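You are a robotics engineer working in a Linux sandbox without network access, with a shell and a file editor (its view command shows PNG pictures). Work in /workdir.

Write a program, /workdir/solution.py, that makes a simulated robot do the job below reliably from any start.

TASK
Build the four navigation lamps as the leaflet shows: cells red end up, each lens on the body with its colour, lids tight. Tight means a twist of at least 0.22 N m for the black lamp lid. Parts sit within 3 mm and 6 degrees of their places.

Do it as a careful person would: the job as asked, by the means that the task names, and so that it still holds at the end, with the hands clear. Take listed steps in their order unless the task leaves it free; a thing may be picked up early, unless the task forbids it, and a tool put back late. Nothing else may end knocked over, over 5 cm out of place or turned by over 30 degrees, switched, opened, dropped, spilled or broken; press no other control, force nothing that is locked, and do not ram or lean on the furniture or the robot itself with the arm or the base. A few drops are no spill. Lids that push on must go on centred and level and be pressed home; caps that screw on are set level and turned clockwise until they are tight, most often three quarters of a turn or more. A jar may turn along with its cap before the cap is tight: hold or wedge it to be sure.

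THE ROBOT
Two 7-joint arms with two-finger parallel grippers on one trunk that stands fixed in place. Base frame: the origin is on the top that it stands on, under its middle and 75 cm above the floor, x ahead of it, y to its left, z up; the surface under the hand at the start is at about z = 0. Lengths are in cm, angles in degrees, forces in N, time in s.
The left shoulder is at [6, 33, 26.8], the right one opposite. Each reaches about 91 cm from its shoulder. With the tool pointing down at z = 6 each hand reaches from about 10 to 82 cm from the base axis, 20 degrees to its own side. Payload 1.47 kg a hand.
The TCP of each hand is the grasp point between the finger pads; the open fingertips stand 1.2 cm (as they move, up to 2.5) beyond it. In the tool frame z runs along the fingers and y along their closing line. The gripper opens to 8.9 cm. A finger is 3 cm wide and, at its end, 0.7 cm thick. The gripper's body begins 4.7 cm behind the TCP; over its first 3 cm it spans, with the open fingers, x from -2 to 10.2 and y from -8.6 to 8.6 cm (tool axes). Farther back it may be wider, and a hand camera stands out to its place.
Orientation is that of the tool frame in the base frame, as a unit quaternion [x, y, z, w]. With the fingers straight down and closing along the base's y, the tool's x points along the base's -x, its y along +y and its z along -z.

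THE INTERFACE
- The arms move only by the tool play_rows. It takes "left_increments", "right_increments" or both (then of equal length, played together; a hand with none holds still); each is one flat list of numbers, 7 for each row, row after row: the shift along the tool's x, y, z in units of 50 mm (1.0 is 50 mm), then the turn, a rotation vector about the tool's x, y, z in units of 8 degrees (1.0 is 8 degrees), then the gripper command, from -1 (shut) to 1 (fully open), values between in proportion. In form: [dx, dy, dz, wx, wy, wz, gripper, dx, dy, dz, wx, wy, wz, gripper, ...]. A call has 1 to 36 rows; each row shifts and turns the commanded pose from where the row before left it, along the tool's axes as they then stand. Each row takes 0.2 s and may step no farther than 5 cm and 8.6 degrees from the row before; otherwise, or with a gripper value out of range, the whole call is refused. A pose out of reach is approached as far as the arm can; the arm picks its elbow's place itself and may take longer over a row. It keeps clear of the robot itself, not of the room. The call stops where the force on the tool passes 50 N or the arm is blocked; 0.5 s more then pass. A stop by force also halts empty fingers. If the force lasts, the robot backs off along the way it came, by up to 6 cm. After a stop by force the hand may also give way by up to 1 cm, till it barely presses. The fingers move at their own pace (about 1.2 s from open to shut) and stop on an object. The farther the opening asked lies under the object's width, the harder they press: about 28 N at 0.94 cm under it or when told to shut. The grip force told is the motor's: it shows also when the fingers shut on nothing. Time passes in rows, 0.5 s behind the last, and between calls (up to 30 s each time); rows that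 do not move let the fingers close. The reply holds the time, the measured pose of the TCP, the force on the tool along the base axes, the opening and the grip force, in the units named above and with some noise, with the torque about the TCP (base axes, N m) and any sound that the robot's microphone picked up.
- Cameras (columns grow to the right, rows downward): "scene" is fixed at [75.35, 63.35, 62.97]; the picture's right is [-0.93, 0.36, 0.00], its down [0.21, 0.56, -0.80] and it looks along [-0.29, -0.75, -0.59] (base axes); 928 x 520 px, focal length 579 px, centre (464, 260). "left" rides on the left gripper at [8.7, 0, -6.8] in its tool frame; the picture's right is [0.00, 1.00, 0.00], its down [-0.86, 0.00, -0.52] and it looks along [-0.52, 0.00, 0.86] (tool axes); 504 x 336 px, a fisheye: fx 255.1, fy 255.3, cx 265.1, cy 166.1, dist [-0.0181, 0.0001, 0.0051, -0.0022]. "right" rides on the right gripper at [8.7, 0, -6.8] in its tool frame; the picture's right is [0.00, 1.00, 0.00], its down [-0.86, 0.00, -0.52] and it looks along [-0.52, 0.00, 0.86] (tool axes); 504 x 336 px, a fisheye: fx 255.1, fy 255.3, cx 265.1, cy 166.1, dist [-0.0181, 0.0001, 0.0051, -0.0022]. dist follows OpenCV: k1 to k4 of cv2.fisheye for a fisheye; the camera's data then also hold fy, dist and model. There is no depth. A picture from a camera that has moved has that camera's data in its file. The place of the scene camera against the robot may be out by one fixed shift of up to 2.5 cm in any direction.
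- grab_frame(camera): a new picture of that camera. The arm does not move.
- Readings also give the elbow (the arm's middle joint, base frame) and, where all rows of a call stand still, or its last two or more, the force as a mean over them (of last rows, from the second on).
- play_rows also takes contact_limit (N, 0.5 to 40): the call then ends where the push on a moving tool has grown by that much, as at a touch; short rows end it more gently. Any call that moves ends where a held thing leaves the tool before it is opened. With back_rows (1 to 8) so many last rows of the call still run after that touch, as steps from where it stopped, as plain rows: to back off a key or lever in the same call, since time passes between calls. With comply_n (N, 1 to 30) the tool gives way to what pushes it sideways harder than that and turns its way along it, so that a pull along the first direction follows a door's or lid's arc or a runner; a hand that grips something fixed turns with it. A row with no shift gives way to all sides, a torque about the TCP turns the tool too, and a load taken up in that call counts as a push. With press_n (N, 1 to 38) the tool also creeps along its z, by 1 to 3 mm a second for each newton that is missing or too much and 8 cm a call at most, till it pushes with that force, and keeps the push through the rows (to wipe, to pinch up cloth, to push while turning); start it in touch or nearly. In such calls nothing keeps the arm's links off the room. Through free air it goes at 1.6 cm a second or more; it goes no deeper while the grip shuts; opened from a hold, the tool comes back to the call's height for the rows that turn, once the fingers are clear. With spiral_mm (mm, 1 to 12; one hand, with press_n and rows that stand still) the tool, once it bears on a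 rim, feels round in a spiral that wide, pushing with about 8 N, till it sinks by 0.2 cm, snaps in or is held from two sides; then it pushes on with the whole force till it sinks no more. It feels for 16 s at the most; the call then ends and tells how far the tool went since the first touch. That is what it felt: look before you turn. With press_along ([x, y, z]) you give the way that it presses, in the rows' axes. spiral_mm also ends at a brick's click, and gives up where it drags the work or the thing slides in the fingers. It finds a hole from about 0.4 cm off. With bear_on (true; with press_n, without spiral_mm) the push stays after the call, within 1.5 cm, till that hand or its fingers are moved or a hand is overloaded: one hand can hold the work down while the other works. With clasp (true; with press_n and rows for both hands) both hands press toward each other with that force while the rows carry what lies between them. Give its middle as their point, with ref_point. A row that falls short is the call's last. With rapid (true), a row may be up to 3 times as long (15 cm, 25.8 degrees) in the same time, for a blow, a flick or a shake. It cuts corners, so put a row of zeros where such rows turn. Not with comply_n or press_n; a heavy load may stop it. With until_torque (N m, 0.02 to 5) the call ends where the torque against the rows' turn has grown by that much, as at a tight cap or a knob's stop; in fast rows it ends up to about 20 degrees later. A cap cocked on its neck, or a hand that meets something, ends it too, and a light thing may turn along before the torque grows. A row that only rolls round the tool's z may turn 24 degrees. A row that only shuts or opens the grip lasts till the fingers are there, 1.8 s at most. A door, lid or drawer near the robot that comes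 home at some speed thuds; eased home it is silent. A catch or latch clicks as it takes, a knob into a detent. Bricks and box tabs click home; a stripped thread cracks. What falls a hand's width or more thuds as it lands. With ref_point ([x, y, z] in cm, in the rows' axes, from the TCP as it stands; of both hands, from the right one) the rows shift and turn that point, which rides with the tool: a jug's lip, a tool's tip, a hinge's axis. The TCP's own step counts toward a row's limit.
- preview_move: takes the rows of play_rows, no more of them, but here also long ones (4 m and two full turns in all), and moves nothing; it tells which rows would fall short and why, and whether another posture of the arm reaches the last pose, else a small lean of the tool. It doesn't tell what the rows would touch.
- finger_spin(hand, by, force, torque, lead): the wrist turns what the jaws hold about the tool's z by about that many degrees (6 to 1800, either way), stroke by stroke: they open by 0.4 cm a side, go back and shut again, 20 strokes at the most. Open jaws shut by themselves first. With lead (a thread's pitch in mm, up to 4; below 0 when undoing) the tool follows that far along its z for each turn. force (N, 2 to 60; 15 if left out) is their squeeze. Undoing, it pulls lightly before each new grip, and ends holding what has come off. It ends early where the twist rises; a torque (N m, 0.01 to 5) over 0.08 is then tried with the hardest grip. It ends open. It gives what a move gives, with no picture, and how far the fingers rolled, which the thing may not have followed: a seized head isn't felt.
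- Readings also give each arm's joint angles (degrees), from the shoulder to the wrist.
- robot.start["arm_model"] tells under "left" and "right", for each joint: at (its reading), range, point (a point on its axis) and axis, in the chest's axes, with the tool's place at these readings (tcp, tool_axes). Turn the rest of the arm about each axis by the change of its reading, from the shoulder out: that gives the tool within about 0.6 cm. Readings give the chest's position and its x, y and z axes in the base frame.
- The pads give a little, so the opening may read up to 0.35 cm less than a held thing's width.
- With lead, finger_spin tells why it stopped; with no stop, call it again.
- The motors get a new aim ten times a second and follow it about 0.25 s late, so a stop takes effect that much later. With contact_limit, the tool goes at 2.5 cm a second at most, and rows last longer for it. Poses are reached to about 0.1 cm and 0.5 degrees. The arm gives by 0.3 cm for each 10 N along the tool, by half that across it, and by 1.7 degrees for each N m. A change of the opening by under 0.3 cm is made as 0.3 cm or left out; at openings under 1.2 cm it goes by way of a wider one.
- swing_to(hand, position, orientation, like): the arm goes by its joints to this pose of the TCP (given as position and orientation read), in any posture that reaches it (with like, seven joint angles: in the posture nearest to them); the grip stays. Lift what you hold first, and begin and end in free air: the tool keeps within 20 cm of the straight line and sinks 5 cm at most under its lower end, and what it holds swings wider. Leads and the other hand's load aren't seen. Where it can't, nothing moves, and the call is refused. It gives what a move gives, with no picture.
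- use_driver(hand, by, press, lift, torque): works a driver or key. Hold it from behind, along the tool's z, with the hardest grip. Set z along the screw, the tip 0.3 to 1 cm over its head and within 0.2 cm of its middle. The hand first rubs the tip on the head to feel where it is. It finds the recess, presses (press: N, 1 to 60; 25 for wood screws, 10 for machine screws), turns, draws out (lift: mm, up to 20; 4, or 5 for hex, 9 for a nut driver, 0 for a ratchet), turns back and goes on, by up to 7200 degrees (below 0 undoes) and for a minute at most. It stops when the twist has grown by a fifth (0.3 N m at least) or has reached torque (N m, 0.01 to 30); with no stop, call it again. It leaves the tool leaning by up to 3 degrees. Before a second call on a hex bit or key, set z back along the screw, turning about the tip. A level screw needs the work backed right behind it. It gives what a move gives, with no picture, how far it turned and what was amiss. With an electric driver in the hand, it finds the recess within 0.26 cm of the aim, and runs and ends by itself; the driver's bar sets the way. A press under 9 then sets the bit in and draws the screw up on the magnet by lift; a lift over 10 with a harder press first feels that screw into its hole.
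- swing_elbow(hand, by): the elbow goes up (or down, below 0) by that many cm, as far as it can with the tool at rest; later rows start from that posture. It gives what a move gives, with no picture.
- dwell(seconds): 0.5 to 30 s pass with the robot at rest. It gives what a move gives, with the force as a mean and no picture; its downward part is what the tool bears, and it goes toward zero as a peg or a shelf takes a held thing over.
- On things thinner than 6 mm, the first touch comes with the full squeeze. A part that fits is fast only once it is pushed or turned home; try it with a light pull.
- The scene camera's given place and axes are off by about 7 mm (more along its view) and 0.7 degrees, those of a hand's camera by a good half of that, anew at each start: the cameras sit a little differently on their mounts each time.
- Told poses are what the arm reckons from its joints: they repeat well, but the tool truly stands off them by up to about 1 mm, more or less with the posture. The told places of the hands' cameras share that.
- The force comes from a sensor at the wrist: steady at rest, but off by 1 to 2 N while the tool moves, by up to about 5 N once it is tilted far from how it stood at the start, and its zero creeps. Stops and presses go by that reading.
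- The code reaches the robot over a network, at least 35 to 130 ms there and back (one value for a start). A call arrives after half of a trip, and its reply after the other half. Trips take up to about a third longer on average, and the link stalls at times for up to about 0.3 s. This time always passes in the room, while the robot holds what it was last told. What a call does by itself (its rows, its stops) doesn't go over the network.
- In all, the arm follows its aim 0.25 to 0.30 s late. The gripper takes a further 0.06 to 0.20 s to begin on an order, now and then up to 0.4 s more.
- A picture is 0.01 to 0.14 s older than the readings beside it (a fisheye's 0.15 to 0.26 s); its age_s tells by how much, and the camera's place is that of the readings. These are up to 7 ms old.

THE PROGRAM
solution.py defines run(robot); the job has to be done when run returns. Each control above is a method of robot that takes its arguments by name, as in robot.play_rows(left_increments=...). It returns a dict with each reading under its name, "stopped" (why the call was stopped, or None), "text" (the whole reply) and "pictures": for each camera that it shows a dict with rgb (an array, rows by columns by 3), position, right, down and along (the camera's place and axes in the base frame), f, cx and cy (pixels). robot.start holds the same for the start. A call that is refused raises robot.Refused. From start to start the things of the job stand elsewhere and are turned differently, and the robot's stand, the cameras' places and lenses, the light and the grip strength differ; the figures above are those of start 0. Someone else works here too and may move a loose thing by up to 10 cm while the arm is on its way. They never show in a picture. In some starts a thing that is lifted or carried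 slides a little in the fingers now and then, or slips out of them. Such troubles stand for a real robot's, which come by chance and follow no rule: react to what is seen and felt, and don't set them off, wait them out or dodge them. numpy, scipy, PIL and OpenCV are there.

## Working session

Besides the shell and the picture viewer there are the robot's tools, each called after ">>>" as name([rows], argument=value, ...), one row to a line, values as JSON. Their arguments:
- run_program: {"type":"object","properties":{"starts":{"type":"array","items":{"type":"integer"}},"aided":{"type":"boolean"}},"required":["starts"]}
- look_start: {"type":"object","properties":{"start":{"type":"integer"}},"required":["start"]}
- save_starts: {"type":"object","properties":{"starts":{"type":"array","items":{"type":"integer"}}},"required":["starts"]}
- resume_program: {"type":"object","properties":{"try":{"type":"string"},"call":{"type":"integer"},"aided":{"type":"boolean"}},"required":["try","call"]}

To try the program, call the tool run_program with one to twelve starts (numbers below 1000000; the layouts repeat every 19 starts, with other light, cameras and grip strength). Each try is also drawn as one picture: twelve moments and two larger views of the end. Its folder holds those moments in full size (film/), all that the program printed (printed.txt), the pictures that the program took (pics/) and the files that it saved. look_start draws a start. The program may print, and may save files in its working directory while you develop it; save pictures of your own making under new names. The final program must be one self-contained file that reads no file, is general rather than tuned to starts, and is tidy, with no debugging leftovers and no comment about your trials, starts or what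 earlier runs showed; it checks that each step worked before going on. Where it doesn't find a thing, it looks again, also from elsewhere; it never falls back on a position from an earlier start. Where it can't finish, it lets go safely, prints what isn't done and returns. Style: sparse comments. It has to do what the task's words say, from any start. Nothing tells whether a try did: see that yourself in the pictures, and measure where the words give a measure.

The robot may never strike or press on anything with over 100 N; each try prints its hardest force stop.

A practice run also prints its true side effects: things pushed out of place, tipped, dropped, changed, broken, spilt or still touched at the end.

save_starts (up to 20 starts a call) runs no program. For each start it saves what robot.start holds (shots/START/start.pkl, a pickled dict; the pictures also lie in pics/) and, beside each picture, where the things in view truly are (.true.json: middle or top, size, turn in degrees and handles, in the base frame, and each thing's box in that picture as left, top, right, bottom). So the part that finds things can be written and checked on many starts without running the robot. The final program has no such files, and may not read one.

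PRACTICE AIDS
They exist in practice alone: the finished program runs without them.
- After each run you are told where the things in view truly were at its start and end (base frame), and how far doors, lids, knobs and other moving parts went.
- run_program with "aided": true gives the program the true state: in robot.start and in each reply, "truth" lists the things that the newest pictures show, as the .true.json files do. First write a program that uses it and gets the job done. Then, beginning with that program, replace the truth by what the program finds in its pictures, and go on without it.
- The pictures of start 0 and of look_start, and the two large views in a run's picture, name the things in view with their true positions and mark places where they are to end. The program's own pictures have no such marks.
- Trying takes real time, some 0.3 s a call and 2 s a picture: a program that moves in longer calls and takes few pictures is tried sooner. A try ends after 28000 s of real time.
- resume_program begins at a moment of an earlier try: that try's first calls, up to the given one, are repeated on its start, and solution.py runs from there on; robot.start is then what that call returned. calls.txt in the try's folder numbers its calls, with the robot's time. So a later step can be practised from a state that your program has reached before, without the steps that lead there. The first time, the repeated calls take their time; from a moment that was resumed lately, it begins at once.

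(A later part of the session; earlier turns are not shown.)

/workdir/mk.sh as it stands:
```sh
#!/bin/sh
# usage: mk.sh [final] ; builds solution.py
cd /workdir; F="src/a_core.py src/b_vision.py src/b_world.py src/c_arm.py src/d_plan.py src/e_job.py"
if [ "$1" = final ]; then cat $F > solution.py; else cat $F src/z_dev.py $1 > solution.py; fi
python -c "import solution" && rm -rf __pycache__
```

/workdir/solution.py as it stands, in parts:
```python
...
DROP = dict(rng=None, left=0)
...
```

```bash
cd /workdir && cat src/z_dev.py src/x_drop.py dev.py ev.py sub.py det4.py
```

```text
import pickle, time, traceback
LOG, NOTES = [], []
def note(*a):
    NOTES.append(' '.join(np.array2string(x, precision=2, suppress_small=True) if isinstance(x, np.ndarray) else ('%.2f' % x if isinstance(x, (float, np.floating)) else str(x)) for x in a))
Part.name = property(lambda p: p.colour + ' lens' if p.kind == 'lens' else p.kind)
def brief(x):
    if isinstance(x, Part): return '%s%s/%s' % (x.name, np.round(x.centre, 2).tolist(), np.round(x.axis, 3).tolist())
    if isinstance(x, Arm): return x.side
    if isinstance(x, Pose): return 'P%s y%.0f l%.0f' % (np.round(x.at, 2).tolist(), swing_and_yaw(x.axes)[1], angle(x.axes[:, 2], -UP))
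    if isinstance(x, Shot): return 'shot%d' % x.n
    if isinstance(x, (list, tuple)): return '(' + ' '.join(brief(y) for y in x) + ')'
    if isinstance(x, (float, np.floating)): return '%.2f' % x
    if isinstance(x, np.ndarray): return str(np.round(x, 2).tolist())
    return str(x)
FITS = []; CALLS = [0]; DEPTH = [0]; PHASE = ['']
def traced(cls, name):
    f = getattr(cls, name)
    def g(self, *a, **k):
        note(' ' * DEPTH[0] + '>' + name, brief(a)); DEPTH[0] += 1; old = PHASE[0]; PHASE[0] = name
        try: r = f(self, *a, **k)
        finally: DEPTH[0] -= 1; PHASE[0] = old
        if r is not None: note(' ' * DEPTH[0] + '<' + name, brief(r))
        if name in ('confirm', 'check_hold') and FITS:
            b = max(FITS, key=lambda f: f[1]); note(' ' * DEPTH[0] + ' fits', name, brief(FITS[0]), 'best', brief(b), 'n', len(FITS), 'held', brief(a[0].held), 'filled', len(self.rack.filled)); FITS.clear()
        if name in ('survey', 'search_near', 'search_all'): note('parts', brief(self.bench.parts), 'wanted', self.bench.wanted())
        return r
    setattr(cls, name, g)
for n in 'survey search_near search_all find_rack refine take lose check_hold set_down line_up work_in push_home insert screw confirm fill'.split():
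    if hasattr(Job, n): traced(Job, n)
_fit = fit_part
def fit_part(part, shots, *a, **k):
    r = _fit(part, shots, *a, **k)
    if PHASE[0] == 'refine': note(' ' * DEPTH[0] + 'fit', brief(r[0]), r[1])
    if PHASE[0] in ('check_hold', 'confirm'): FITS.append(r)
    return r
_rfit = Rack.fit
def rfit(self, *a, **k):
    r = _rfit(self, *a, **k); note(' ' * DEPTH[0] + 'rack', self.origin, self.yaw, r); return r
Rack.fit = rfit
_read = Arm.read
def read(self, reply, aim=None):
    r = _read(self, reply, aim)
    note(' ' * DEPTH[0] + '#%d' % CALLS[0], self.side[0], 't%.0f' % reply['time_s'], brief(self.pose), 'err', None if aim is None else self.pose.at - aim.at, 'w', self.width, 'F', self.force, 'J', [int(j) for j in self.joints], self.stopped or '',
         [l for l in reply['text'].split('\n') if l and not l.startswith(('left', 'right', 'chest', 'time', 'stopped', 'truth'))] or '')
    return r
Arm.read = read
_look = Arm.look
def look(self):
    s = _look(self); s.n = len(LOG); c = self.camera; job = JOB[0]
    pic = dict(rgb=s.raw.astype(np.uint8), position=s.told, right=s.told_axes[:, 0], down=s.told_axes[:, 1], along=s.told_axes[:, 2], f=s.focal[0], fy=s.focal[1], cx=s.middle[0], cy=s.middle[1], dist=s.dist[:4][::-1])
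    pic['rgb'] = CALLS[0]
    tup = lambda p: p and (p.kind, p.colour, p.centre.copy(), p.axis.copy())
    LOG.append(dict(side=self.side, tag=PHASE[0], pic=pic, pose=tuple(self.pose), w=self.width, truth=TRUTH[0], cam=(c.shift, c.twist, c.gains), held=tup(self.held),
                    rack=(job.rack.origin, job.rack.yaw, list(job.rack.colours), dict(job.rack.filled)), parts=[tup(p) for p in job.bench.parts]))
    note(' ' * DEPTH[0] + '#%d' % CALLS[0], 'shot%d' % s.n)
    return s
Arm.look = look
JOB, TRUTH = [None], [None]
_init = Job.__init__
def init(self, robot): JOB[0] = self; _init(self, robot)
Job.__init__ = init
class Counting:
    def __init__(s, r): s.r = r; s.start = r.start; s.Refused = r.Refused
    def __getattr__(s, n):
        f = getattr(s.r, n)
        def g(**k):
            CALLS[0] += 1
            try: r = f(**k)
            except s.Refused as e: note('REFUSED', n, e); raise
            if n == 'swing_to': note('SWING', np.array(k['like']))
            if n == 'grab_frame': TRUTH[0] = r.get('truth')
            if n == 'preview_move' and 'every row is in reach' not in r: note('preview', r['text'][:200])
            return r
        return g
_run = run
def run(robot):
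    try: _run(Counting(robot))
    except Exception: traceback.print_exc(); note(traceback.format_exc())
    open('notes.txt', 'w').write('\n'.join(NOTES) + '\n'); pickle.dump(LOG, open('log.pkl', 'wb')); np.save('ground.npy', JOB[0].bench.ground)
    T = '\n'.join(NOTES)
    print('filled', len(JOB[0].rack.filled), {n: T.count('>' + n) for n in 'take search_near search_all find_rack lose set_down push_home'.split()}, 'slid', T.count('<check_hold True'), 'left', T.count('left the tool'), 'swings', T.count('SWING'), 'cpu %.0f' % time.process_time())

import random
_lineup = Job.line_up
DROP = dict(rng=None, left=0)
def line_up(self, arm, seat):
    if DROP['rng'] is None:
        DROP['rng'] = rng = random.Random(int(self.robot.start['pictures']['left']['rgb'].astype(int).sum()))
        DROP['at'] = set(rng.sample(range(0, 8), 1) + rng.sample(range(8, 12), 1) + rng.sample(range(12, 16), 1) + rng.sample(range(16, 20), 1))
    rng = DROP['rng']
    yaw = next(seatings(self.bench, arm, seat), None)
    if len(self.rack.filled) in DROP['at'] and yaw is not None:
        DROP['at'].discard(len(self.rack.filled))
        goal = cruising(holding(arm.held, seat_point(self.rack, seat), yaw), arm.held)
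        poses = arm.path(self.route(arm, goal))
        k = len(poses) - 1 if rng.random() < 0.25 else rng.randint(1, len(poses) - 3)
        rows = arm.rows(poses[:k + 1]); arm.opening = 2 * arm.held.radius + 1.0
        rows += arm.rows((poses + poses[-1:] * 4)[k:k + 4])
        arm.play(rows[-36:]); arm.grip(0.0)
        note('>DROPPED', arm.held.kind, brief(arm.pose), 'seat', seat_point(self.rack, seat))
        self.still_held(arm)
        return None
    return _lineup(self, arm, seat)
Job.line_up = line_up
import numpy as np, cv2, pickle
from scipy.spatial.transform import Rotation as Rot
from mont import mont
class V:
    def __init__(s,pic,cal=np.zeros(6)):
        s.rgb=pic['rgb']; s.p0=np.array(pic['position'],float)
        R=np.c_[pic['right'],pic['down'],pic['along']]; u,_,vt=np.linalg.svd(R); s.R0=u@vt
        s.f=np.array([pic['f'],pic.get('fy',pic['f'])]); s.c=np.array([pic['cx'],pic['cy']]); s.k=pic.get('dist'); s.set(cal)
    def set(s,cal):
        s.p=s.p0+s.R0@cal[:3]; s.R=s.R0@Rot.from_rotvec(cal[3:6]).as_matrix()
    def proj(s,P):
        q=(P-s.p)@s.R
        if s.k is None: return q[...,:2]/q[...,2:]*s.f+s.c
        r=np.hypot(q[...,0],q[...,1])+1e-12; t=np.arctan2(r,q[...,2]); t2=t*t; k=s.k
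        d=t*(1+t2*(k[0]+t2*(k[1]+t2*(k[2]+t2*k[3]))))
        return q[...,:2]*(d/r)[...,None]*s.f+s.c
    def ortho(s,x0,x1,y0,y1,z,res=20):
        X,Y=np.meshgrid(np.arange(x0,x1,1/res),np.arange(y0,y1,1/res),indexing='ij')
        uv=s.proj(np.stack([X,Y,np.full_like(X,z)],-1)).astype(np.float32)
        return cv2.remap(s.rgb,uv[...,0],uv[...,1],cv2.INTER_CUBIC)
def load(run,cam=None):
    return [(t,c,r['pictures'][c]) for t,c,r in pickle.load(open(run+'/log.pkl','rb')) if cam in (None,c)]
from scipy.optimize import least_squares
from scipy.ndimage import gaussian_filter1d
def samp(img,uv):
    sh=uv.shape[:-1]; uv=uv.reshape(-1,1,2).astype(np.float32)
    from scipy.ndimage import map_coordinates
    return map_coordinates(img,[uv[:,0,1],uv[:,0,0]],order=1,mode='nearest').reshape(sh)
def edge(v,img,P,T,O,reach,sign):
    uv=v.proj(P); t=v.proj(P+.01*T)-uv; n=np.c_[t[:,1],-t[:,0]]; n/=np.linalg.norm(n,axis=1)[:,None]+1e-12
    n*=np.sign(((v.proj(P+.01*O)-uv)*n).sum(1))[:,None]
    s=np.arange(-reach-2,reach+2.01,.25)
    pr=samp(img,uv[:,None]+s[None,:,None]*n[:,None]); g=gaussian_filter1d(pr,2.5,axis=1,order=1)*4
    g=np.abs(g) if sign==0 else g*sign
    k=8+np.argmax(g[:,8:-8],1); i=np.arange(len(k))
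    a,b,c=g[i,k-1],g[i,k],g[i,k+1]; ok=(b>a)&(b>c)
    d=s[k]+.25*np.clip(.5*(a-c)/(a-2*b+c-1e-9),-1,1)
    ok&=(uv[:,0]>30)&(uv[:,0]<498)&(uv[:,1]>4)&(uv[:,1]<210)
    return uv+d[:,None]*n,n,b*ok
def circ(c,r,n=24):
    a=np.arange(n)*2*np.pi/n; o=np.c_[np.cos(a),np.sin(a),0*a]
    return c+r*o,np.c_[-o[:,1],o[:,0],0*a],o
def lib(*files):
    import types,sys
    m=types.ModuleType('L'); sys.modules['L']=m
    exec(compile(''.join(open('src/'+f+'.py').read() for f in files),'lib','exec'),m.__dict__); return m
def shots_from(L,run,cam,camera,tags=None,w=8.9):
    Rc=np.c_[[0,1,0],[-.8562,0,-.5168],[-.5168,0,.8562]]; o=[]
    for t,c,p in load(run,cam):
        if tags is None or t in tags:
            v=V(p); R=v.R0@Rc.T; s=L.Shot(p,camera,(v.p0-R@[8.65,0,-6.75],R),w); s.tag=t; o.append(s)
    return o
def survey(L,run):
    log=pickle.load(open(run+'/log.pkl','rb')); cams={'left':L.Camera(),'right':L.Camera()}; out={'left':[],'right':[]}
    for e in log:
        s=L.Shot(e['pic'],cams[e['side']],e['pose'],e['w']); s.tag=e['tag']; s.truth=e.get('truth'); out[e['side']].append(s)
    return out
def draw(L,s,parts=(),scale=1,col=(0,255,255)):
    im=cv2.resize(np.ascontiguousarray(s.raw[...,::-1]).astype(np.uint8),None,fx=scale,fy=scale,interpolation=cv2.INTER_CUBIC)
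    for p in parts:
        ln=L.outline(p,s.eye)
        for u,v in (s.project(ln[0])+.5)*scale-.5:
            if 0<=u<im.shape[1] and 0<=v<im.shape[0]: im[int(round(v))%im.shape[0],int(round(u))%im.shape[1]]=col
    return im
def calibrated(L,run):
    S=survey(L,run); racks={}
    for side,sh in S.items():
        r=L.Rack(); r.search([s for s in sh if s.tag=='survey']); R=[s for s in sh if s.tag=='rack']
        r.balance(R); r.fit(R+[sh[5]],(8,6,4,3,2,1.5,1.5),True); r.read_colours(R); racks[side]=r
    return S,racks
def crop(L,s,p,parts=None,size=4.2,out=250):
    c=s.project(p.centre); h=size*s.focal[0]/np.linalg.norm(p.centre-s.eye); k=out/(2*h)
    M=np.array([[k,0,out/2-k*c[0]],[0,k,out/2-k*c[1]]])
    im=cv2.warpAffine(np.ascontiguousarray(s.raw[...,::-1]).astype(np.uint8),M,(out,out),flags=cv2.INTER_CUBIC)
    im=(255*(im/255.)**.75).astype(np.uint8)
    for q in ([p] if parts is None else parts):
        for u in s.project(L.outline(q,s.eye)[0]):
            u=M@np.r_[u,1]; cv2.circle(im,(int(u[0]*8),int(u[1]*8)),6,(255,0,255) if q.colour!='red' else (0,255,0),-1,cv2.LINE_AA,3)
    return im
def cached(L,run):
    S=survey(L,run); c=pickle.load(open(run+'/cal.pkl','rb')); racks={}
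    for k in S:
        C=S[k][0].camera; r=racks[k]=L.Rack(); C.shift,C.twist,C.gains,r.origin,r.yaw,r.colours=c[k]
    return S,racks
def full():
    return lib('a_core','b_vision','b_world','c_arm','d_plan','e_job')
class Run:
    def __init__(s,L,run):
        s.L,s.run=L,run if '/' in run else 'runs/'+run; s.log=pickle.load(open(s.run+'/log.pkl','rb'))
    def shot(s,n):
        L,e=s.L,s.log[n]; pic=dict(e['pic']); pic['rgb']=cv2.imread(sorted(__import__('glob').glob(s.run+'/pics/*.png'),key=lambda f:int(f.split('/')[-1].split('_')[0]))[-len(s.log):][n])[...,::-1]
        c=L.Camera(); c.shift,c.twist,c.gains=e['cam']; sh=L.Shot(pic,c,L.Pose(*e['pose']),e['w']); sh.e=e; sh.n=n
        sh.held=e['held'] and L.Part.make(*e['held']); sh.load=sh.held and sh.held.to_world(sh.pose); return sh
    def bench(s,n):
        L,e=s.L,s.log[n]; b=L.Bench([]); r=b.rack; r.origin,r.yaw,r.colours,r.filled=e['rack']; r.filled=dict(r.filled)
        b.parts=[L.Part.make(*p) for p in e['parts']]; b.ground=np.load(s.run+'/ground.npy'); return b
    def img(s,n):
        return np.ascontiguousarray(s.shot(n).raw[...,::-1]).astype(np.uint8)
def tile(ims,cols,name='/tmp/t.png'):
    h=max(i.shape[0] for i in ims); w=max(i.shape[1] for i in ims); rows=(len(ims)+cols-1)//cols; o=np.zeros((rows*h,cols*w,3),np.uint8)
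    for k,i in enumerate(ims): o[k//cols*h:k//cols*h+i.shape[0],k%cols*w:k%cols*w+i.shape[1]]=i
    cv2.imwrite(name,o)
def label(im,t):
    cv2.putText(im,str(t),(4,14),0,.5,(0,255,255),1,cv2.LINE_AA); return im
import sys,re
for run in sys.argv[1:]:
    L=open('runs/%s/notes.txt'%run).read().split('\n'); fill=''; pushes=0; out=[]; hard=''
    for i,l in enumerate(L):
        t=l.strip()
        if t.startswith('>fill'): fill=t[7:-1]; pushes=0
        tag=None
        if t.startswith('<check_hold True'): tag='SLID '+re.sub(r'.*?\] (\d\.\d\d)\) best .*\] (\d\.\d\d)\) n \d+ (held.*) filled.*',r'\1>\2 \3',L[i+1].strip())
        elif t.startswith('>push_home'):
            pushes+=1
            if pushes>1: tag='push%d'%pushes
        elif re.match(r'>(DROPPED|search_near|search_all|find_rack|mark_obs|set_down|lose)',t): tag=t[:90]
        elif t.startswith(('REFUSED','preview','Traceback','<take False','<screw False','<work_in False')): tag=t[:90]
        elif 'left the tool' in t or 'thud' in t or 'blocked' in t or 'crack' in t or 'passed' in t: tag=t[:50]+' .. '+t[t.find(']',t.find('J ['))+1:][:110]
        m=re.search(r'hardest[^\']*',t)
        if m and m.group(0)!=hard: hard=m.group(0); tag=(tag or t[:50])+' '+hard
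        if tag: out.append('%4d %-12s %s'%(i+1,fill,tag))
    print('==',run); print('\n'.join(out))
def sub(f,a,b):
    f='src/'+f+'.py'; s=open(f).read(); assert s.count(a)==1,(f,s.count(a),a); open(f,'w').write(s.replace(a,b))
# replay of search_near detections with the present code, against truth
from det2 import *
import time
def one(run):
    R=Run(L,run); g=R.log; table,free,sv=bench_of(R,0); rows=[]
    ns=[n for n in range(len(g)) if g[n]['tag']=='search_near'][::3][:4]
    for n in ns:
        shots=[R.shot(n+k) for k in range(3)]; b=R.bench(n+2); b.table,b.free=table,free; b.forget_gone(shots)
        W=b.wanted(); k=len(b.parts); sc={}; ex=b.examine
        def examine(*a):
            r=ex(*a); sc[id(r[1])]=r; return r
        b.examine=examine; t0=time.process_time()
        b.spot_wanted(shots,np.linalg.norm(L.GRID[...,:2]-shots[1].pose[0][:2],axis=-1)<26); t0=time.process_time()-t0; o=[]
        for p in b.parts[k:]:
            t=min(truths(shots,p.kind,p.colour),key=lambda t:np.linalg.norm(t['centre']-p.centre),default=None)
            ok=t is not None and np.linalg.norm(t['centre']-p.centre)<0.7 and (abs(t['tilt']-L.angle(p.axis,L.UP))<12 or p.kind=='lens')
            o.append('%s %s %.2f t%.0f'%('ok' if ok else 'WRONG %s %s'%(np.round(p.centre,0),t and (t['centre'],t['tilt'])),p.kind,sc[id(p)][0],L.angle(p.axis,L.UP)))
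        rows.append('%s:%d %.0fs '%(run[5:],n,t0)+' | '.join(o)+(' MISSING %s'%b.wanted() if b.wanted() else ''))
    return rows
if __name__=='__main__':
    for r in Pool(8).map(one,[r for a in sys.argv[1:] for r in sorted(glob.glob('runs/%s_*'%a))]): 
        if r: print('\n'.join(r))
```

```bash
cd /workdir && ./mk.sh final && wc solution.py && grep -c "DROP\|truth\|pickle" solution.py; python -c "print([(s,s%19) for s in range(200,212)])"
```

```text
 1690  9987 81464 solution.py
0
[(200, 10), (201, 11), (202, 12), (203, 13), (204, 14), (205, 15), (206, 16), (207, 17), (208, 18), (209, 0), (210, 1), (211, 2)]
```

>>> run_program(starts=[200,201,202,203,204,205,206,207,208,209])

```text
start 200: the program ran to its end; ended at 1041 s after 569 calls; force stops 0; side effects: none; picture: runs/024_start200/film.png
truly, at the start (base frame, cm): lamp rack middle [56.0, 7.5, 5.5], turned 90.0 degrees; blue cell middle [60.0, -26.5, 3.4], turned 90.0 degrees; blue cell middle [69.1, -20.7, 2.5], turned -170.0 degrees; blue cell middle [68.6, -16.0, 0.7], turned 88.0 degrees; blue cell middle [60.0, -11.5, 3.4], turned 90.0 degrees; blue cell middle [55.0, -26.5, 3.4], turned 90.0 degrees; blue cell middle [55.0, -21.5, 3.4], turned 90.0 degrees; blue cell middle [55.0, -16.5, 3.4], turned 90.0 degrees; blue cell middle [57.6, -7.8, 3.4], turned 33.0 degrees; white led ring middle [49.2, -24.0, 1.6], turned 90.0 degrees; white led ring middle [48.4, -12.3, 1.6], turned -175.0 degrees; white led ring middle [30.7, -24.2, 0.7], turned 114.0 degrees; white led ring middle [34.1, -18.0, 0.7], turned 89.0 degrees; yellow lens middle [51.5, 35.0, 3.2], turned 90.0 degrees; white lens middle [43.0, 26.2, 3.2], turned 90.0 degrees; red lens middle [43.0,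 35.0, 3.2], turned 90.0 degrees
truly, at the end (base frame, cm): lamp rack middle [56.0, 7.5, 5.5], turned 90.0 degrees; yellow lens middle [50.4, 1.6, 7.5], turned 60.0 degrees; white lens middle [50.4, 13.5, 7.5], turned 75.0 degrees; red lens middle [60.4, 1.5, 7.5], turned 60.0 degrees; green lens middle [60.5, 13.6, 7.5], turned 159.0 degrees; black lamp lid middle [60.5, 13.5, 10.7], turned 155.0 degrees; black lamp lid middle [50.5, 13.5, 10.7], turned 155.0 degrees; black lamp lid middle [50.5, 1.5, 10.7], turned -138.0 degrees; black lamp lid middle [60.5, 1.5, 10.7], turned -175.0 degrees; lens board middle [52.5, 35.0, 0.5], turned 90.0 degrees; cell board middle [52.5, -19.0, 1.3], turned 90.0 degrees; lamp leaflet middle [25.3, 8.2, 13.3], turned 87.0 degrees
All four lamps are built.

start 201: the program ran to its end; ended at 924 s after 521 calls; force stops 2, the hardest at 50 N; side effects: none; picture: runs/024_start201/film.png
truly, at the start (base frame, cm): lamp rack middle [50.5, 2.3, 5.5], turned 89.0 degrees; blue cell middle [64.1, -29.5, 2.5], turned 125.0 degrees; blue cell middle [55.0, -26.5, 3.4], turned 90.0 degrees; blue cell middle [55.0, -21.5, 3.4], turned 90.0 degrees; blue cell middle [55.0, -16.5, 3.4], turned 90.0 degrees; blue cell middle [50.0, -31.5, 3.4], turned 90.0 degrees; blue cell middle [50.0, -26.5, 3.4], turned 90.0 degrees; blue cell middle [50.0, -21.5, 3.4], turned 90.0 degrees; blue cell middle [50.0, -16.5, 3.4], turned 90.0 degrees; white led ring middle [44.2, -29.0, 1.6], turned 90.0 degrees; white led ring middle [44.2, -19.0, 1.6], turned 90.0 degrees; white led ring middle [29.9, -34.2, 0.7], turned -30.0 degrees; white led ring middle [26.4, -27.2, 0.7], turned 42.0 degrees; yellow lens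 middle [46.5, 30.0, 3.2], turned 90.0 degrees; white lens middle [33.2, 18.1, 2.8], turned 146.0 degrees; red lens middle [38.0, 30.0, 3.2], turned 90.0 degrees
truly, at the end (base frame, cm): lamp rack middle [50.5, 2.3, 5.5], turned 89.0 degrees; yellow lens middle [44.9, -3.6, 7.5], turned 45.0 degrees; white lens middle [45.1, 8.4, 7.5], turned 117.0 degrees; red lens middle [54.8, -3.7, 7.5], turned 78.0 degrees; green lens middle [55.1, 8.2, 7.5], turned 73.0 degrees; black lamp lid middle [45.0, 8.3, 10.7], turned 177.0 degrees; black lamp lid middle [44.9, -3.7, 10.7], turned 149.0 degrees; black lamp lid middle [54.9, -3.7, 10.7], turned 165.0 degrees; black lamp lid middle [55.0, 8.2, 10.7], turned 168.0 degrees; lens board middle [47.5, 30.0, 0.5], turned 90.0 degrees; cell board middle [47.5, -24.0, 1.3], turned 90.0 degrees
All four lamps are built.

start 202: the program ran to its end; ended at 877 s after 495 calls; force stops 0; side effects: none; picture: runs/024_start202/film.png
truly, at the start (base frame, cm): lamp rack middle [56.3, -7.6, 5.5], turned 88.0 degrees; blue cell middle [60.0, -41.5, 3.4], turned 90.0 degrees; blue cell middle [60.0, -36.5, 3.4], turned 90.0 degrees; blue cell middle [60.0, -31.5, 3.4], turned 90.0 degrees; blue cell middle [60.0, -26.5, 3.4], turned 90.0 degrees; blue cell middle [55.0, -41.5, 3.4], turned 90.0 degrees; blue cell middle [55.0, -36.5, 3.4], turned 90.0 degrees; blue cell middle [55.0, -31.5, 3.4], turned 90.0 degrees; blue cell middle [49.7, -22.3, 3.4], turned -153.0 degrees; white led ring middle [49.2, -39.0, 1.6], turned 90.0 degrees; white led ring middle [49.8, -27.1, 1.6], turned -170.0 degrees; white led ring middle [32.7, -36.5, 0.7], turned -70.0 degrees; white led ring middle [38.9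, -22.7, 1.4], turned -41.0 degrees; yellow lens middle [51.5, 20.0, 3.2], turned 90.0 degrees; white lens middle [43.9, 10.5, 3.2], turned 17.0 degrees; red lens middle [43.0, 20.0, 3.2], turned 90.0 degrees
truly, at the end (base frame, cm): lamp rack middle [56.2, -7.6, 5.5], turned 88.0 degrees; yellow lens middle [50.5, -13.4, 7.5], turned 59.0 degrees; white lens middle [51.0, -1.4, 7.5], turned 18.0 degrees; red lens middle [60.5, -13.7, 7.5], turned 45.0 degrees; green lens middle [61.0, -1.8, 7.5], turned -165.0 degrees; black lamp lid middle [61.0, -1.8, 10.7], turned -174.0 degrees; black lamp lid middle [51.0, -1.4, 10.7], turned 167.0 degrees; black lamp lid middle [50.5, -13.4, 10.7], turned -116.0 degrees; black lamp lid middle [60.5, -13.8, 10.7], turned 165.0 degrees; cell board middle [52.5, -34.0, 1.3], turned 90.0 degrees; used spark plug middle [39.0, 59.5, 4.5], turned 0.0 degrees; used spark plug middle [42.6, 59.5, 4.5], turned 0.0 degrees; spark plug block middle [42.6, 59.5, 1.5], turned 0.0 degrees; lens board middle [52.5, 20.0, 0.5], turned 90.0 degrees; lamp leaflet middle [24.7, -9.3, 13.3], turned 90.0 degrees; plug tester hood middle [18.2, 70.0, 12.7], turned to -0.0 degrees (shut 0.0, open 100.0)
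truly, parts that move: plug tester hood turns from 0 (shut) to 100 (open) degrees: -0 at the start, -0 to -0 on the way, -0 at the end
All four lamps are built.

start 203: the program ran to its end; ended at 984 s after 551 calls; force stops 0; side effects: none; picture: runs/024_start203/film.png
truly, at the start (base frame, cm): lamp rack middle [51.7, -3.3, 5.5], turned 93.0 degrees; blue cell middle [55.0, -36.5, 3.4], turned 90.0 degrees; blue cell middle [64.1, -30.0, 0.7], turned 91.0 degrees; blue cell middle [55.0, -26.5, 3.4], turned 90.0 degrees; blue cell middle [55.0, -21.5, 3.4], turned 90.0 degrees; blue cell middle [50.0, -36.5, 3.4], turned 90.0 degrees; blue cell middle [50.0, -31.5, 3.4], turned 90.0 degrees; blue cell middle [50.0, -26.5, 3.4], turned 90.0 degrees; blue cell middle [50.0, -21.5, 3.4], turned 90.0 degrees; white led ring middle [44.2, -34.0, 1.6], turned 90.0 degrees; white led ring middle [45.2, -22.1, 1.6], turned -67.0 degrees; white led ring middle [27.1, -35.0, 0.7], turned 104.0 degrees; white led ring middle [37.6, -21.1, 1.6], turned -33.0 degrees; yellow lens middle [46.5, 25.0, 3.2], turned 90.0 degrees; white lens middle [38.0, 16.2, 3.2], turned 90.0 degrees; red lens middle [38.0, 25.0, 3.2], turned 90.0 degrees
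truly, at the end (base frame, cm): lamp rack middle [51.6, -3.2, 5.5], turned 94.0 degrees; yellow lens middle [46.5, -9.6, 7.5], turned 60.0 degrees; white lens middle [45.7, 2.5, 7.5], turned 76.0 degrees; red lens middle [56.5, -8.9, 7.5], turned 60.0 degrees; green lens middle [55.8, 3.0, 7.5], turned 91.0 degrees; black lamp lid middle [46.5, -9.6, 10.7], turned -177.0 degrees; black lamp lid middle [55.7, 3.1, 10.7], turned -152.0 degrees; black lamp lid middle [56.5, -8.9, 10.7], turned 81.0 degrees; black lamp lid middle [45.7, 2.4, 10.7], turned 162.0 degrees; cell board middle [47.5, -29.0, 1.3], turned 90.0 degrees; lens board middle [47.5, 25.0, 0.5], turned 90.0 degrees; spark plug block middle [37.6, 64.5, 1.5], turned 0.0 degrees; lamp leaflet middle [19.4, -6.1, 13.3], turned 90.0 degrees
All four lamps are built.

start 204: the program ran to its end; ended at 837 s after 474 calls; force stops 0; side effects: none; picture: runs/024_start204/film.png
truly, at the start (base frame, cm): lamp rack middle [54.7, -2.8, 5.5], turned 91.0 degrees; blue cell middle [60.0, -36.5, 3.4], turned 90.0 degrees; blue cell middle [60.0, -31.5, 3.4], turned 90.0 degrees; blue cell middle [60.0, -26.5, 3.4], turned 90.0 degrees; blue cell middle [60.0, -21.5, 3.4], turned 90.0 degrees; blue cell middle [55.0, -36.5, 3.4], turned 90.0 degrees; blue cell middle [55.0, -31.5, 3.4], turned 90.0 degrees; blue cell middle [55.0, -26.5, 3.4], turned 90.0 degrees; blue cell middle [53.8, -17.3, 3.4], turned 20.0 degrees; white led ring middle [49.2, -34.0, 1.6], turned 90.0 degrees; white led ring middle [50.4, -22.9, 1.6], turned -143.0 degrees; white led ring middle [32.5, -34.9, 0.7], turned -167.0 degrees; white led ring middle [42.2, -20.4, 1.6], turned 114.0 degrees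; yellow lens middle [51.5, 25.0, 3.2], turned 90.0 degrees; white lens middle [39.5, 15.4, 3.2], turned 65.0 degrees; red lens middle [43.0, 25.0, 3.2], turned 90.0 degrees
truly, at the end (base frame, cm): lamp rack middle [54.7, -2.7, 5.5], turned 91.0 degrees; yellow lens middle [49.2, -8.8, 7.5], turned 57.0 degrees; white lens middle [49.2, 3.2, 7.5], turned 65.0 degrees; red lens middle [59.3, -8.7, 7.5], turned 60.0 degrees; green lens middle [59.1, 3.3, 7.5], turned 75.0 degrees; black lamp lid middle [49.2, -8.8, 10.7], turned 170.0 degrees; black lamp lid middle [49.1, 3.2, 10.7], turned 158.0 degrees; black lamp lid middle [59.2, -8.7, 10.7], turned -27.0 degrees; black lamp lid middle [59.1, 3.3, 10.7], turned -168.0 degrees; cell board middle [52.5, -29.0, 1.3], turned 90.0 degrees; lens board middle [52.5, 25.0, 0.5], turned 90.0 degrees; used spark plug middle [39.0, 64.5, 4.5], turned 0.0 degrees; used spark plug middle [42.6, 64.5, 4.5], turned 0.0 degrees; spark plug block middle [42.6, 64.5, 1.5], turned 0.0 degrees; plug tester hood middle [18.2, 75.0, 12.7], turned to -0.0 degrees (shut 0.0, open 100.0); lamp leaflet middle [24.5, -2.5, 13.3], turned 90.0 degrees
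truly, parts that move: plug tester hood turns from 0 (shut) to 100 (open) degrees: -0 at the start, -0 to -0 on the way, -0 at the end
All four lamps are built.

start 205: the program ran to its end; ended at 872 s after 508 calls; force stops 0; side effects: none; picture: runs/024_start205/film.png
truly, at the start (base frame, cm): lamp rack middle [49.7, 2.1, 5.5], turned 88.0 degrees; blue cell middle [55.0, -31.5, 3.4], turned 90.0 degrees; blue cell middle [55.0, -26.5, 3.4], turned 90.0 degrees; blue cell middle [55.0, -21.5, 3.4], turned 90.0 degrees; blue cell middle [55.0, -16.5, 3.4], turned 90.0 degrees; blue cell middle [50.0, -31.5, 3.4], turned 90.0 degrees; blue cell middle [50.0, -26.5, 3.4], turned 90.0 degrees; blue cell middle [50.0, -21.5, 3.4], turned 90.0 degrees; blue cell middle [44.3, -14.9, 3.4], turned 5.0 degrees; white led ring middle [44.2, -29.0, 1.6], turned 90.0 degrees; white led ring middle [44.2, -19.0, 1.6], turned 90.0 degrees; white led ring middle [35.6, -18.8, 1.6], turned -63.0 degrees; white led ring middle [27.4, -29.2, 0.7], turned -152.0 degrees; yellow lens middle [46.5, 30.0, 3.2], turned 90.0 degrees; white lens middle [28.5, 32.5, 2.3], turned 91.0 degrees; red lens middle [38.0, 30.0, 3.2], turned 90.0 degrees
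truly, at the end (base frame, cm): lamp rack middle [49.7, 2.1, 5.5], turned 88.0 degrees; yellow lens middle [44.0, -3.7, 7.5], turned 45.0 degrees; white lens middle [44.4, 8.4, 7.5], turned 62.0 degrees; red lens middle [54.0, -4.0, 7.5], turned 60.0 degrees; green lens middle [54.4, 7.9, 7.5], turned 75.0 degrees; black lamp lid middle [54.0, -4.0, 10.7], turned 139.0 degrees; black lamp lid middle [44.0, -3.7, 10.7], turned 143.0 degrees; black lamp lid middle [44.4, 8.3, 10.7], turned -97.0 degrees; black lamp lid middle [54.4, 8.0, 10.7], turned -178.0 degrees; lens board middle [47.5, 30.0, 0.5], turned 90.0 degrees; cell board middle [47.5, -24.0, 1.3], turned 90.0 degrees
All four lamps are built.

start 206: the program ran to its end; ended at 896 s after 470 calls; force stops 0; side effects: none; picture: runs/024_start206/film.png
truly, at the start (base frame, cm): lamp rack middle [51.0, -13.0, 5.5], turned 88.0 degrees; blue cell middle [55.0, -46.5, 3.4], turned 90.0 degrees; blue cell middle [55.0, -41.5, 3.4], turned 90.0 degrees; blue cell middle [55.0, -36.5, 3.4], turned 90.0 degrees; blue cell middle [55.0, -31.5, 3.4], turned 90.0 degrees; blue cell middle [50.0, -46.5, 3.4], turned 90.0 degrees; blue cell middle [50.0, -41.5, 3.4], turned 90.0 degrees; blue cell middle [50.0, -36.5, 3.4], turned 90.0 degrees; blue cell middle [43.1, -27.6, 3.4], turned -139.0 degrees; white led ring middle [44.2, -44.0, 1.6], turned 90.0 degrees; white led ring middle [44.2, -34.0, 1.6], turned 90.0 degrees; white led ring middle [27.7, -41.1, 0.7], turned 54.0 degrees; white led ring middle [31.7, -31.3, 0.7], turned 82.0 degrees; yellow lens middle [46.5, 15.0, 3.2], turned 90.0 degrees; white lens middle [26.4, 21.6, 2.3], turned -108.0 degrees; red lens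 middle [38.0, 15.0, 3.2], turned 90.0 degrees
truly, at the end (base frame, cm): lamp rack middle [51.0, -13.0, 5.5], turned 88.0 degrees; yellow lens middle [45.2, -18.8, 7.5], turned 60.0 degrees; white lens middle [45.6, -6.8, 7.5], turned -153.0 degrees; red lens middle [55.2, -19.1, 7.5], turned 45.0 degrees; green lens middle [55.7, -7.1, 7.5], turned 75.0 degrees; black lamp lid middle [45.3, -18.8, 10.7], turned 163.0 degrees; black lamp lid middle [55.7, -7.2, 10.7], turned 166.0 degrees; black lamp lid middle [55.3, -19.1, 10.7], turned 76.0 degrees; black lamp lid middle [45.7, -6.8, 10.7], turned 172.0 degrees; cell board middle [47.5, -39.0, 1.3], turned 90.0 degrees; used spark plug middle [34.0, 54.5, 4.5], turned 0.0 degrees; spark plug block middle [37.6, 54.5, 1.5], turned 0.0 degrees; lens board middle [47.5, 15.0, 0.5], turned 90.0 degrees; plug tester hood middle [13.2, 65.0, 12.7], turned to -0.0 degrees (shut 0.0, open 100.0); spark plug tester test key middle [21.6, 67.2, 5.0], slid to -0.0 (shut 0.0, open 0.2); spark plug tester middle [15.5, 65.0, 6.8], turned 90.0 degrees
truly, parts that move: plug tester hood turns from 0 (shut) to 100 (open) degrees: -0 at the start, -0 to -0 on the way, -0 at the end; spark plug tester test key slides from 0 (shut) to 2 (open) mm: -0 at the start, -0 to -0 on the way, -0 at the end
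All four lamps are built.

start 207: the program ran to its end; ended at 906 s after 508 calls; force stops 0; side effects: none; picture: runs/024_start207/film.png
truly, at the start (base frame, cm): lamp rack middle [56.5, -8.0, 5.5], turned 87.0 degrees; blue cell middle [70.9, -32.7, 2.5], turned 15.0 degrees; blue cell middle [68.4, -28.6, 2.5], turned -165.0 degrees; blue cell middle [60.0, -31.5, 3.4], turned 90.0 degrees; blue cell middle [60.0, -26.5, 3.4], turned 90.0 degrees; blue cell middle [55.0, -41.5, 3.4], turned 90.0 degrees; blue cell middle [55.0, -36.5, 3.4], turned 90.0 degrees; blue cell middle [55.0, -31.5, 3.4], turned 90.0 degrees; blue cell middle [55.0, -26.5, 3.4], turned 90.0 degrees; white led ring middle [49.2, -39.0, 1.6], turned 90.0 degrees; white led ring middle [49.2, -29.0, 1.6], turned 90.0 degrees; white led ring middle [34.8, -43.0, 0.7], turned -66.0 degrees; white led ring middle [40.3, -23.4, 1.6], turned 37.0 degrees; yellow lens middle [51.5, 20.0, 3.2], turned 90.0 degrees; white lens middle [43.0, 11.2, 3.2], turned 90.0 degrees; red lens middle [43.0, 20.0, 3.2], turned 90.0 degrees
truly, at the end (base frame, cm): lamp rack middle [56.5, -8.0, 5.5], turned 87.0 degrees; yellow lens middle [50.6, -13.7, 7.5], turned 60.0 degrees; white lens middle [51.3, -1.8, 7.5], turned 90.0 degrees; red lens middle [60.7, -14.2, 7.5], turned 45.0 degrees; green lens middle [61.3, -2.2, 7.5], turned 75.0 degrees; black lamp lid middle [61.3, -2.3, 10.7], turned 168.0 degrees; black lamp lid middle [50.7, -13.7, 10.7], turned 151.0 degrees; black lamp lid middle [51.3, -1.7, 10.7], turned -142.0 degrees; black lamp lid middle [60.6, -14.2, 10.7], turned 163.0 degrees; cell board middle [52.5, -34.0, 1.3], turned 90.0 degrees; used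 spark plug middle [39.0, 59.5, 4.5], turned 0.0 degrees; used spark plug middle [42.6, 59.5, 4.5], turned 0.0 degrees; spark plug block middle [42.6, 59.5, 1.5], turned 0.0 degrees; lens board middle [52.5, 20.0, 0.5], turned 90.0 degrees; plug tester hood middle [18.2, 70.0, 12.7], turned to -0.0 degrees (shut 0.0, open 100.0); lamp leaflet middle [24.7, -4.6, 13.3], turned 91.0 degrees
truly, parts that move: plug tester hood turns from 0 (shut) to 100 (open) degrees: -0 at the start, -0 to -0 on the way, -0 at the end
All four lamps are built.

start 208: the program ran to its end; ended at 922 s after 501 calls; force stops 0; side effects: none; picture: runs/024_start208/film.png
truly, at the start (base frame, cm): lamp rack middle [49.0, -2.8, 5.5], turned 90.0 degrees; blue cell middle [55.0, -36.5, 3.4], turned 90.0 degrees; blue cell middle [55.0, -31.5, 3.4], turned 90.0 degrees; blue cell middle [55.0, -26.5, 3.4], turned 90.0 degrees; blue cell middle [59.5, -21.4, 3.4], turned 113.0 degrees; blue cell middle [50.0, -36.5, 3.4], turned 90.0 degrees; blue cell middle [50.0, -31.5, 3.4], turned 90.0 degrees; blue cell middle [50.0, -26.5, 3.4], turned 90.0 degrees; blue cell middle [50.0, -21.5, 3.4], turned 90.0 degrees; white led ring middle [44.2, -34.0, 1.6], turned 90.0 degrees; white led ring middle [45.9, -20.7, 1.6], turned -171.0 degrees; white led ring middle [28.4, -39.3, 0.7], turned 82.0 degrees; white led ring middle [26.8, -30.5, 0.7], turned -51.0 degrees; yellow lens middle [46.5, 25.0, 3.2], turned 90.0 degrees; white lens middle [38.0, 16.2, 3.2], turned 90.0 degrees; red lens middle [38.0, 25.0, 3.2], turned 90.0 degrees
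truly, at the end (base frame, cm): lamp rack middle [49.0, -2.8, 5.5], turned 90.0 degrees; yellow lens middle [43.5, -8.7, 7.5], turned 60.0 degrees; white lens middle [43.6, 3.3, 7.5], turned 76.0 degrees; red lens middle [53.5, -8.7, 7.5], turned 60.0 degrees; green lens middle [53.6, 3.2, 7.5], turned 75.0 degrees; black lamp lid middle [53.5, -8.8, 10.7], turned 168.0 degrees; black lamp lid middle [53.5, 3.2, 10.7], turned 164.0 degrees; black lamp lid middle [43.5, 3.3, 10.7], turned -153.0 degrees; black lamp lid middle [43.5, -8.7, 10.7], turned 166.0 degrees; cell board middle [47.5, -29.0, 1.3], turned 90.0 degrees; lens board middle [47.5, 25.0, 0.5], turned 90.0 degrees; used spark plug middle [37.6, 64.5, 4.5], turned 0.0 degrees; used spark plug middle [34.0, 64.5, 4.5], turned 0.0 degrees; spark plug block middle [37.6, 64.5, 1.5], turned 0.0 degrees
All four lamps are built.

start 209: the program ran to its end; ended at 867 s after 484 calls; force stops 0; side effects: none; picture: runs/024_start209/film.png
truly, at the start (base frame, cm): lamp rack middle [49.6, -6.2, 5.5], turned -179.0 degrees; blue cell middle [55.0, -41.5, 3.4], turned 90.0 degrees; blue cell middle [55.0, -36.5, 3.4], turned 90.0 degrees; blue cell middle [55.0, -31.5, 3.4], turned 90.0 degrees; blue cell middle [55.0, -26.5, 3.4], turned 90.0 degrees; blue cell middle [50.0, -41.5, 3.4], turned 90.0 degrees; blue cell middle [50.0, -36.5, 3.4], turned 90.0 degrees; blue cell middle [50.0, -31.5, 3.4], turned 90.0 degrees; blue cell middle [50.0, -26.5, 3.4], turned 90.0 degrees; white led ring middle [44.2, -39.0, 1.6], turned 90.0 degrees; white led ring middle [44.3, -23.5, 1.6], turned -142.0 degrees; white led ring middle [33.5, -27.7, 1.2], turned 97.0 degrees;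 white led ring middle [36.2, -21.0, 1.2], turned 167.0 degrees; yellow lens middle [46.5, 20.0, 3.2], turned 90.0 degrees; white lens middle [27.7, 25.8, 2.3], turned -89.0 degrees; red lens middle [38.0, 20.0, 3.2], turned 90.0 degrees
truly, at the end (base frame, cm): lamp rack middle [49.6, -6.2, 5.5], turned -179.0 degrees; yellow lens middle [55.7, -11.6, 7.5], turned 60.0 degrees; white lens middle [43.7, -11.9, 7.5], turned -118.0 degrees; red lens middle [55.5, -1.6, 7.5], turned 75.0 degrees; green lens middle [43.6, -1.8, 7.5], turned 75.0 degrees; black lamp lid middle [55.7, -11.6, 10.7], turned 168.0 degrees; black lamp lid middle [55.5, -1.6, 10.7], turned 170.0 degrees; black lamp lid middle [43.7, -11.8, 10.7], turned -59.0 degrees; black lamp lid middle [43.5, -1.8, 10.7], turned 174.0 degrees; cell board middle [47.5, -34.0, 1.3], turned 90.0 degrees; used spark plug middle [37.6, 59.5, 4.5], turned 0.0 degrees; used spark plug middle [34.0, 59.5, 4.5], turned 0.0 degrees; spark plug block middle [37.6, 59.5, 1.5], turned 0.0 degrees; lens board middle [47.5, 20.0, 0.5], turned 90.0 degrees; plug tester hood middle [13.2, 70.0, 12.7], turned to -0.0 degrees (shut 0.0, open 100.0); spark plug tester test key middle [21.6, 72.2, 5.0], slid to -0.0 (shut 0.0, open 0.2)
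truly, parts that move: plug tester hood turns from 0 (shut) to 100 (open) degrees: -0 at the start, -0 to -0 on the way, -0 at the end; spark plug tester test key slides from 0 (shut) to 2 (open) mm: -0 at the start, -0 to -0 on the way, -0 at the end
All four lamps are built.
```

```bash
cd /workdir && cp solution.py /workdir/solution_024.py; ls runs/024_start201 | head; head -c 600 runs/024_start201/calls.txt; echo; grep -n -i "force\|stop" runs/024_start201/calls.txt | cut -c1-220 | head -20
```

```text
calls.txt
film
film.png
pics
printed.txt
solution.py
1 5.8 s play_rows
2 6.9 s play_rows
3 7.9 s swing_to
4 9.2 s swing_to
5 15.2 s play_rows
6 15.3 s grab_frame
7 18.3 s play_rows
8 18.4 s grab_frame
9 23.7 s play_rows
10 23.8 s grab_frame
11 27.0 s play_rows
12 27.1 s grab_frame
13 30.7 s play_rows
14 30.8 s grab_frame
15 32.9 s play_rows
16 33.0 s grab_frame
17 37.0 s play_rows
18 37.1 s grab_frame
19 41.1 s play_rows
20 41.2 s grab_frame
21 44.5 s play_rows
22 44.6 s grab_frame
23 47.8 s play_rows
24 47.9 s grab_frame
25 48.8 s play_rows
26 49.8 s swing_to
27 51.1 s swing_to
28 54.4 s play_rows
29 54.5 s grab_frame
30 55.9 s play_rows
31 57.
```

View /workdir/runs/024_start201/film.png

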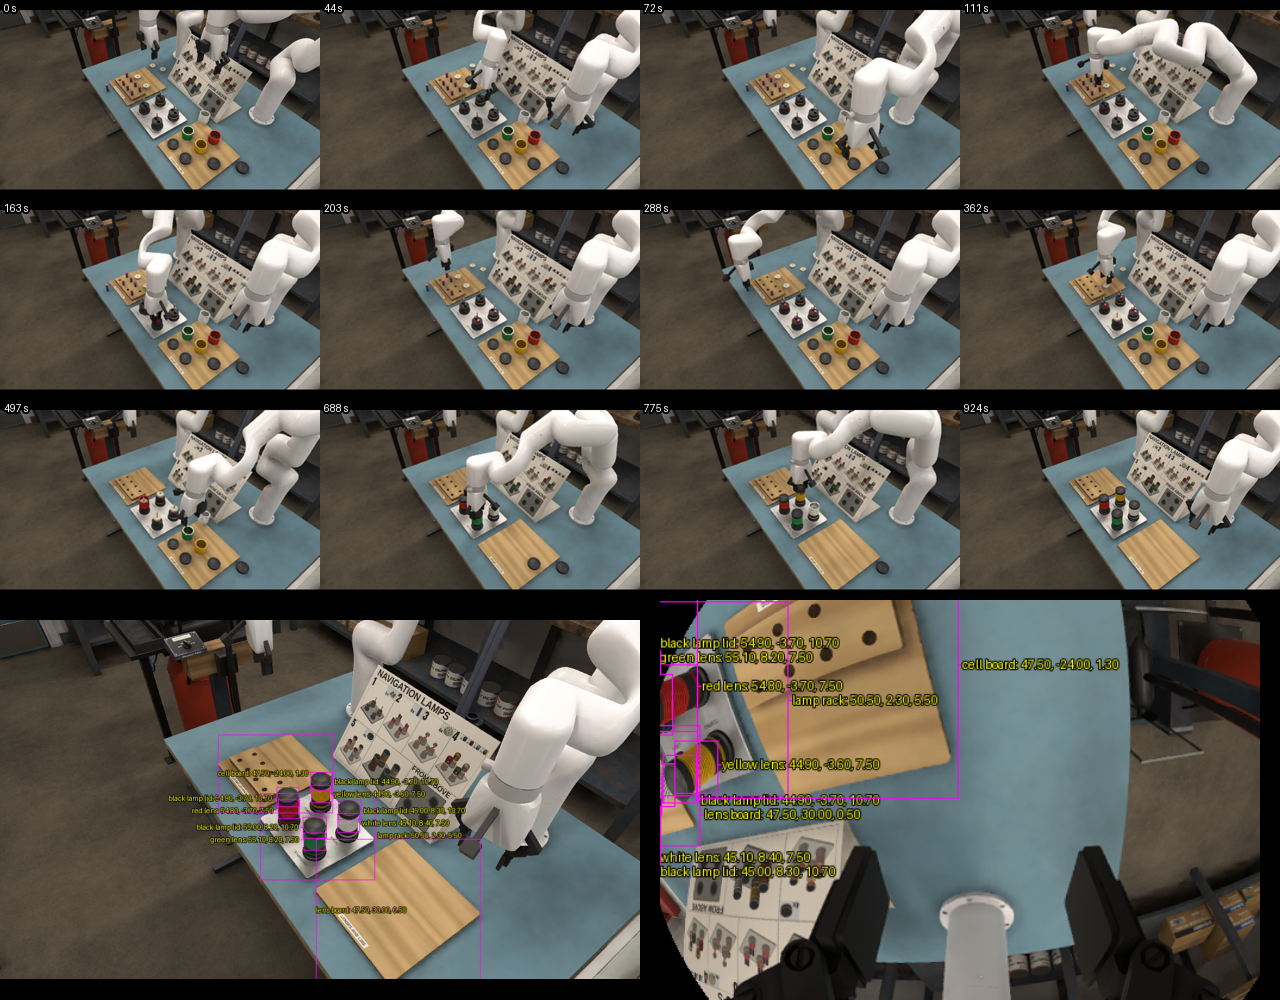

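```bash
cd /workdir && ./mk.sh && awk '{t=$2+0; if (NR>1 && t-p>9) print NR, p, t, $4; p=t}' runs/024_start201/calls.txt | head -40
```

```text
394 624.4 651.4 finger_spin
430 709.5 735.8 finger_spin
485 812.1 839.2 finger_spin
517 892.1 919 finger_spin
```

>>> run_program(starts=[201], aided=true)

```text
start 201: the program ran to its end; ended at 861 s after 481 calls; force stops 0; side effects: none; picture: runs/025_start201/film.png
truly, at the start (base frame, cm): lamp rack middle [50.5, 2.3, 5.5], turned 89.0 degrees; blue cell middle [64.1, -29.5, 2.5], turned 125.0 degrees; blue cell middle [55.0, -26.5, 3.4], turned 90.0 degrees; blue cell middle [55.0, -21.5, 3.4], turned 90.0 degrees; blue cell middle [55.0, -16.5, 3.4], turned 90.0 degrees; blue cell middle [50.0, -31.5, 3.4], turned 90.0 degrees; blue cell middle [50.0, -26.5, 3.4], turned 90.0 degrees; blue cell middle [50.0, -21.5, 3.4], turned 90.0 degrees; blue cell middle [50.0, -16.5, 3.4], turned 90.0 degrees; white led ring middle [44.2, -29.0, 1.6], turned 90.0 degrees; white led ring middle [44.2, -19.0, 1.6], turned 90.0 degrees; white led ring middle [29.9, -34.2, 0.7], turned -30.0 degrees; white led ring middle [26.4, -27.2, 0.7], turned 42.0 degrees; yellow lens middle [46.5, 30.0, 3.2], turned 90.0 degrees; white lens middle [33.2, 18.1, 2.8], turned 146.0 degrees; red lens middle [38.0, 30.0, 3.2], turned 90.0 degrees
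truly, at the end (base frame, cm): lamp rack middle [50.4, 2.3, 5.5], turned 90.0 degrees; yellow lens middle [44.9, -3.6, 7.5], turned 45.0 degrees; white lens middle [45.0, 8.3, 7.5], turned 102.0 degrees; red lens middle [55.0, -3.7, 7.5], turned 60.0 degrees; green lens middle [55.0, 8.3, 7.5], turned 75.0 degrees; black lamp lid middle [45.0, 8.3, 10.7], turned 168.0 degrees; black lamp lid middle [44.9, -3.7, 10.7], turned 142.0 degrees; black lamp lid middle [54.9, -3.7, 10.7], turned 166.0 degrees; black lamp lid middle [55.0, 8.3, 10.7], turned 177.0 degrees; lens board middle [47.5, 30.0, 0.5], turned 90.0 degrees; cell board middle [47.5, -24.0, 1.3], turned 90.0 degrees; spark plug block middle [37.6, 69.5, 1.5], turned 0.0 degrees
All four lamps are built.
filled 20 {'take': 20, 'search_near': 0, 'search_all': 0, 'find_rack': 0, 'lose': 0, 'set_down': 0, 'push_home': 23} slid 0 left 0 swings 13 cpu 23
```

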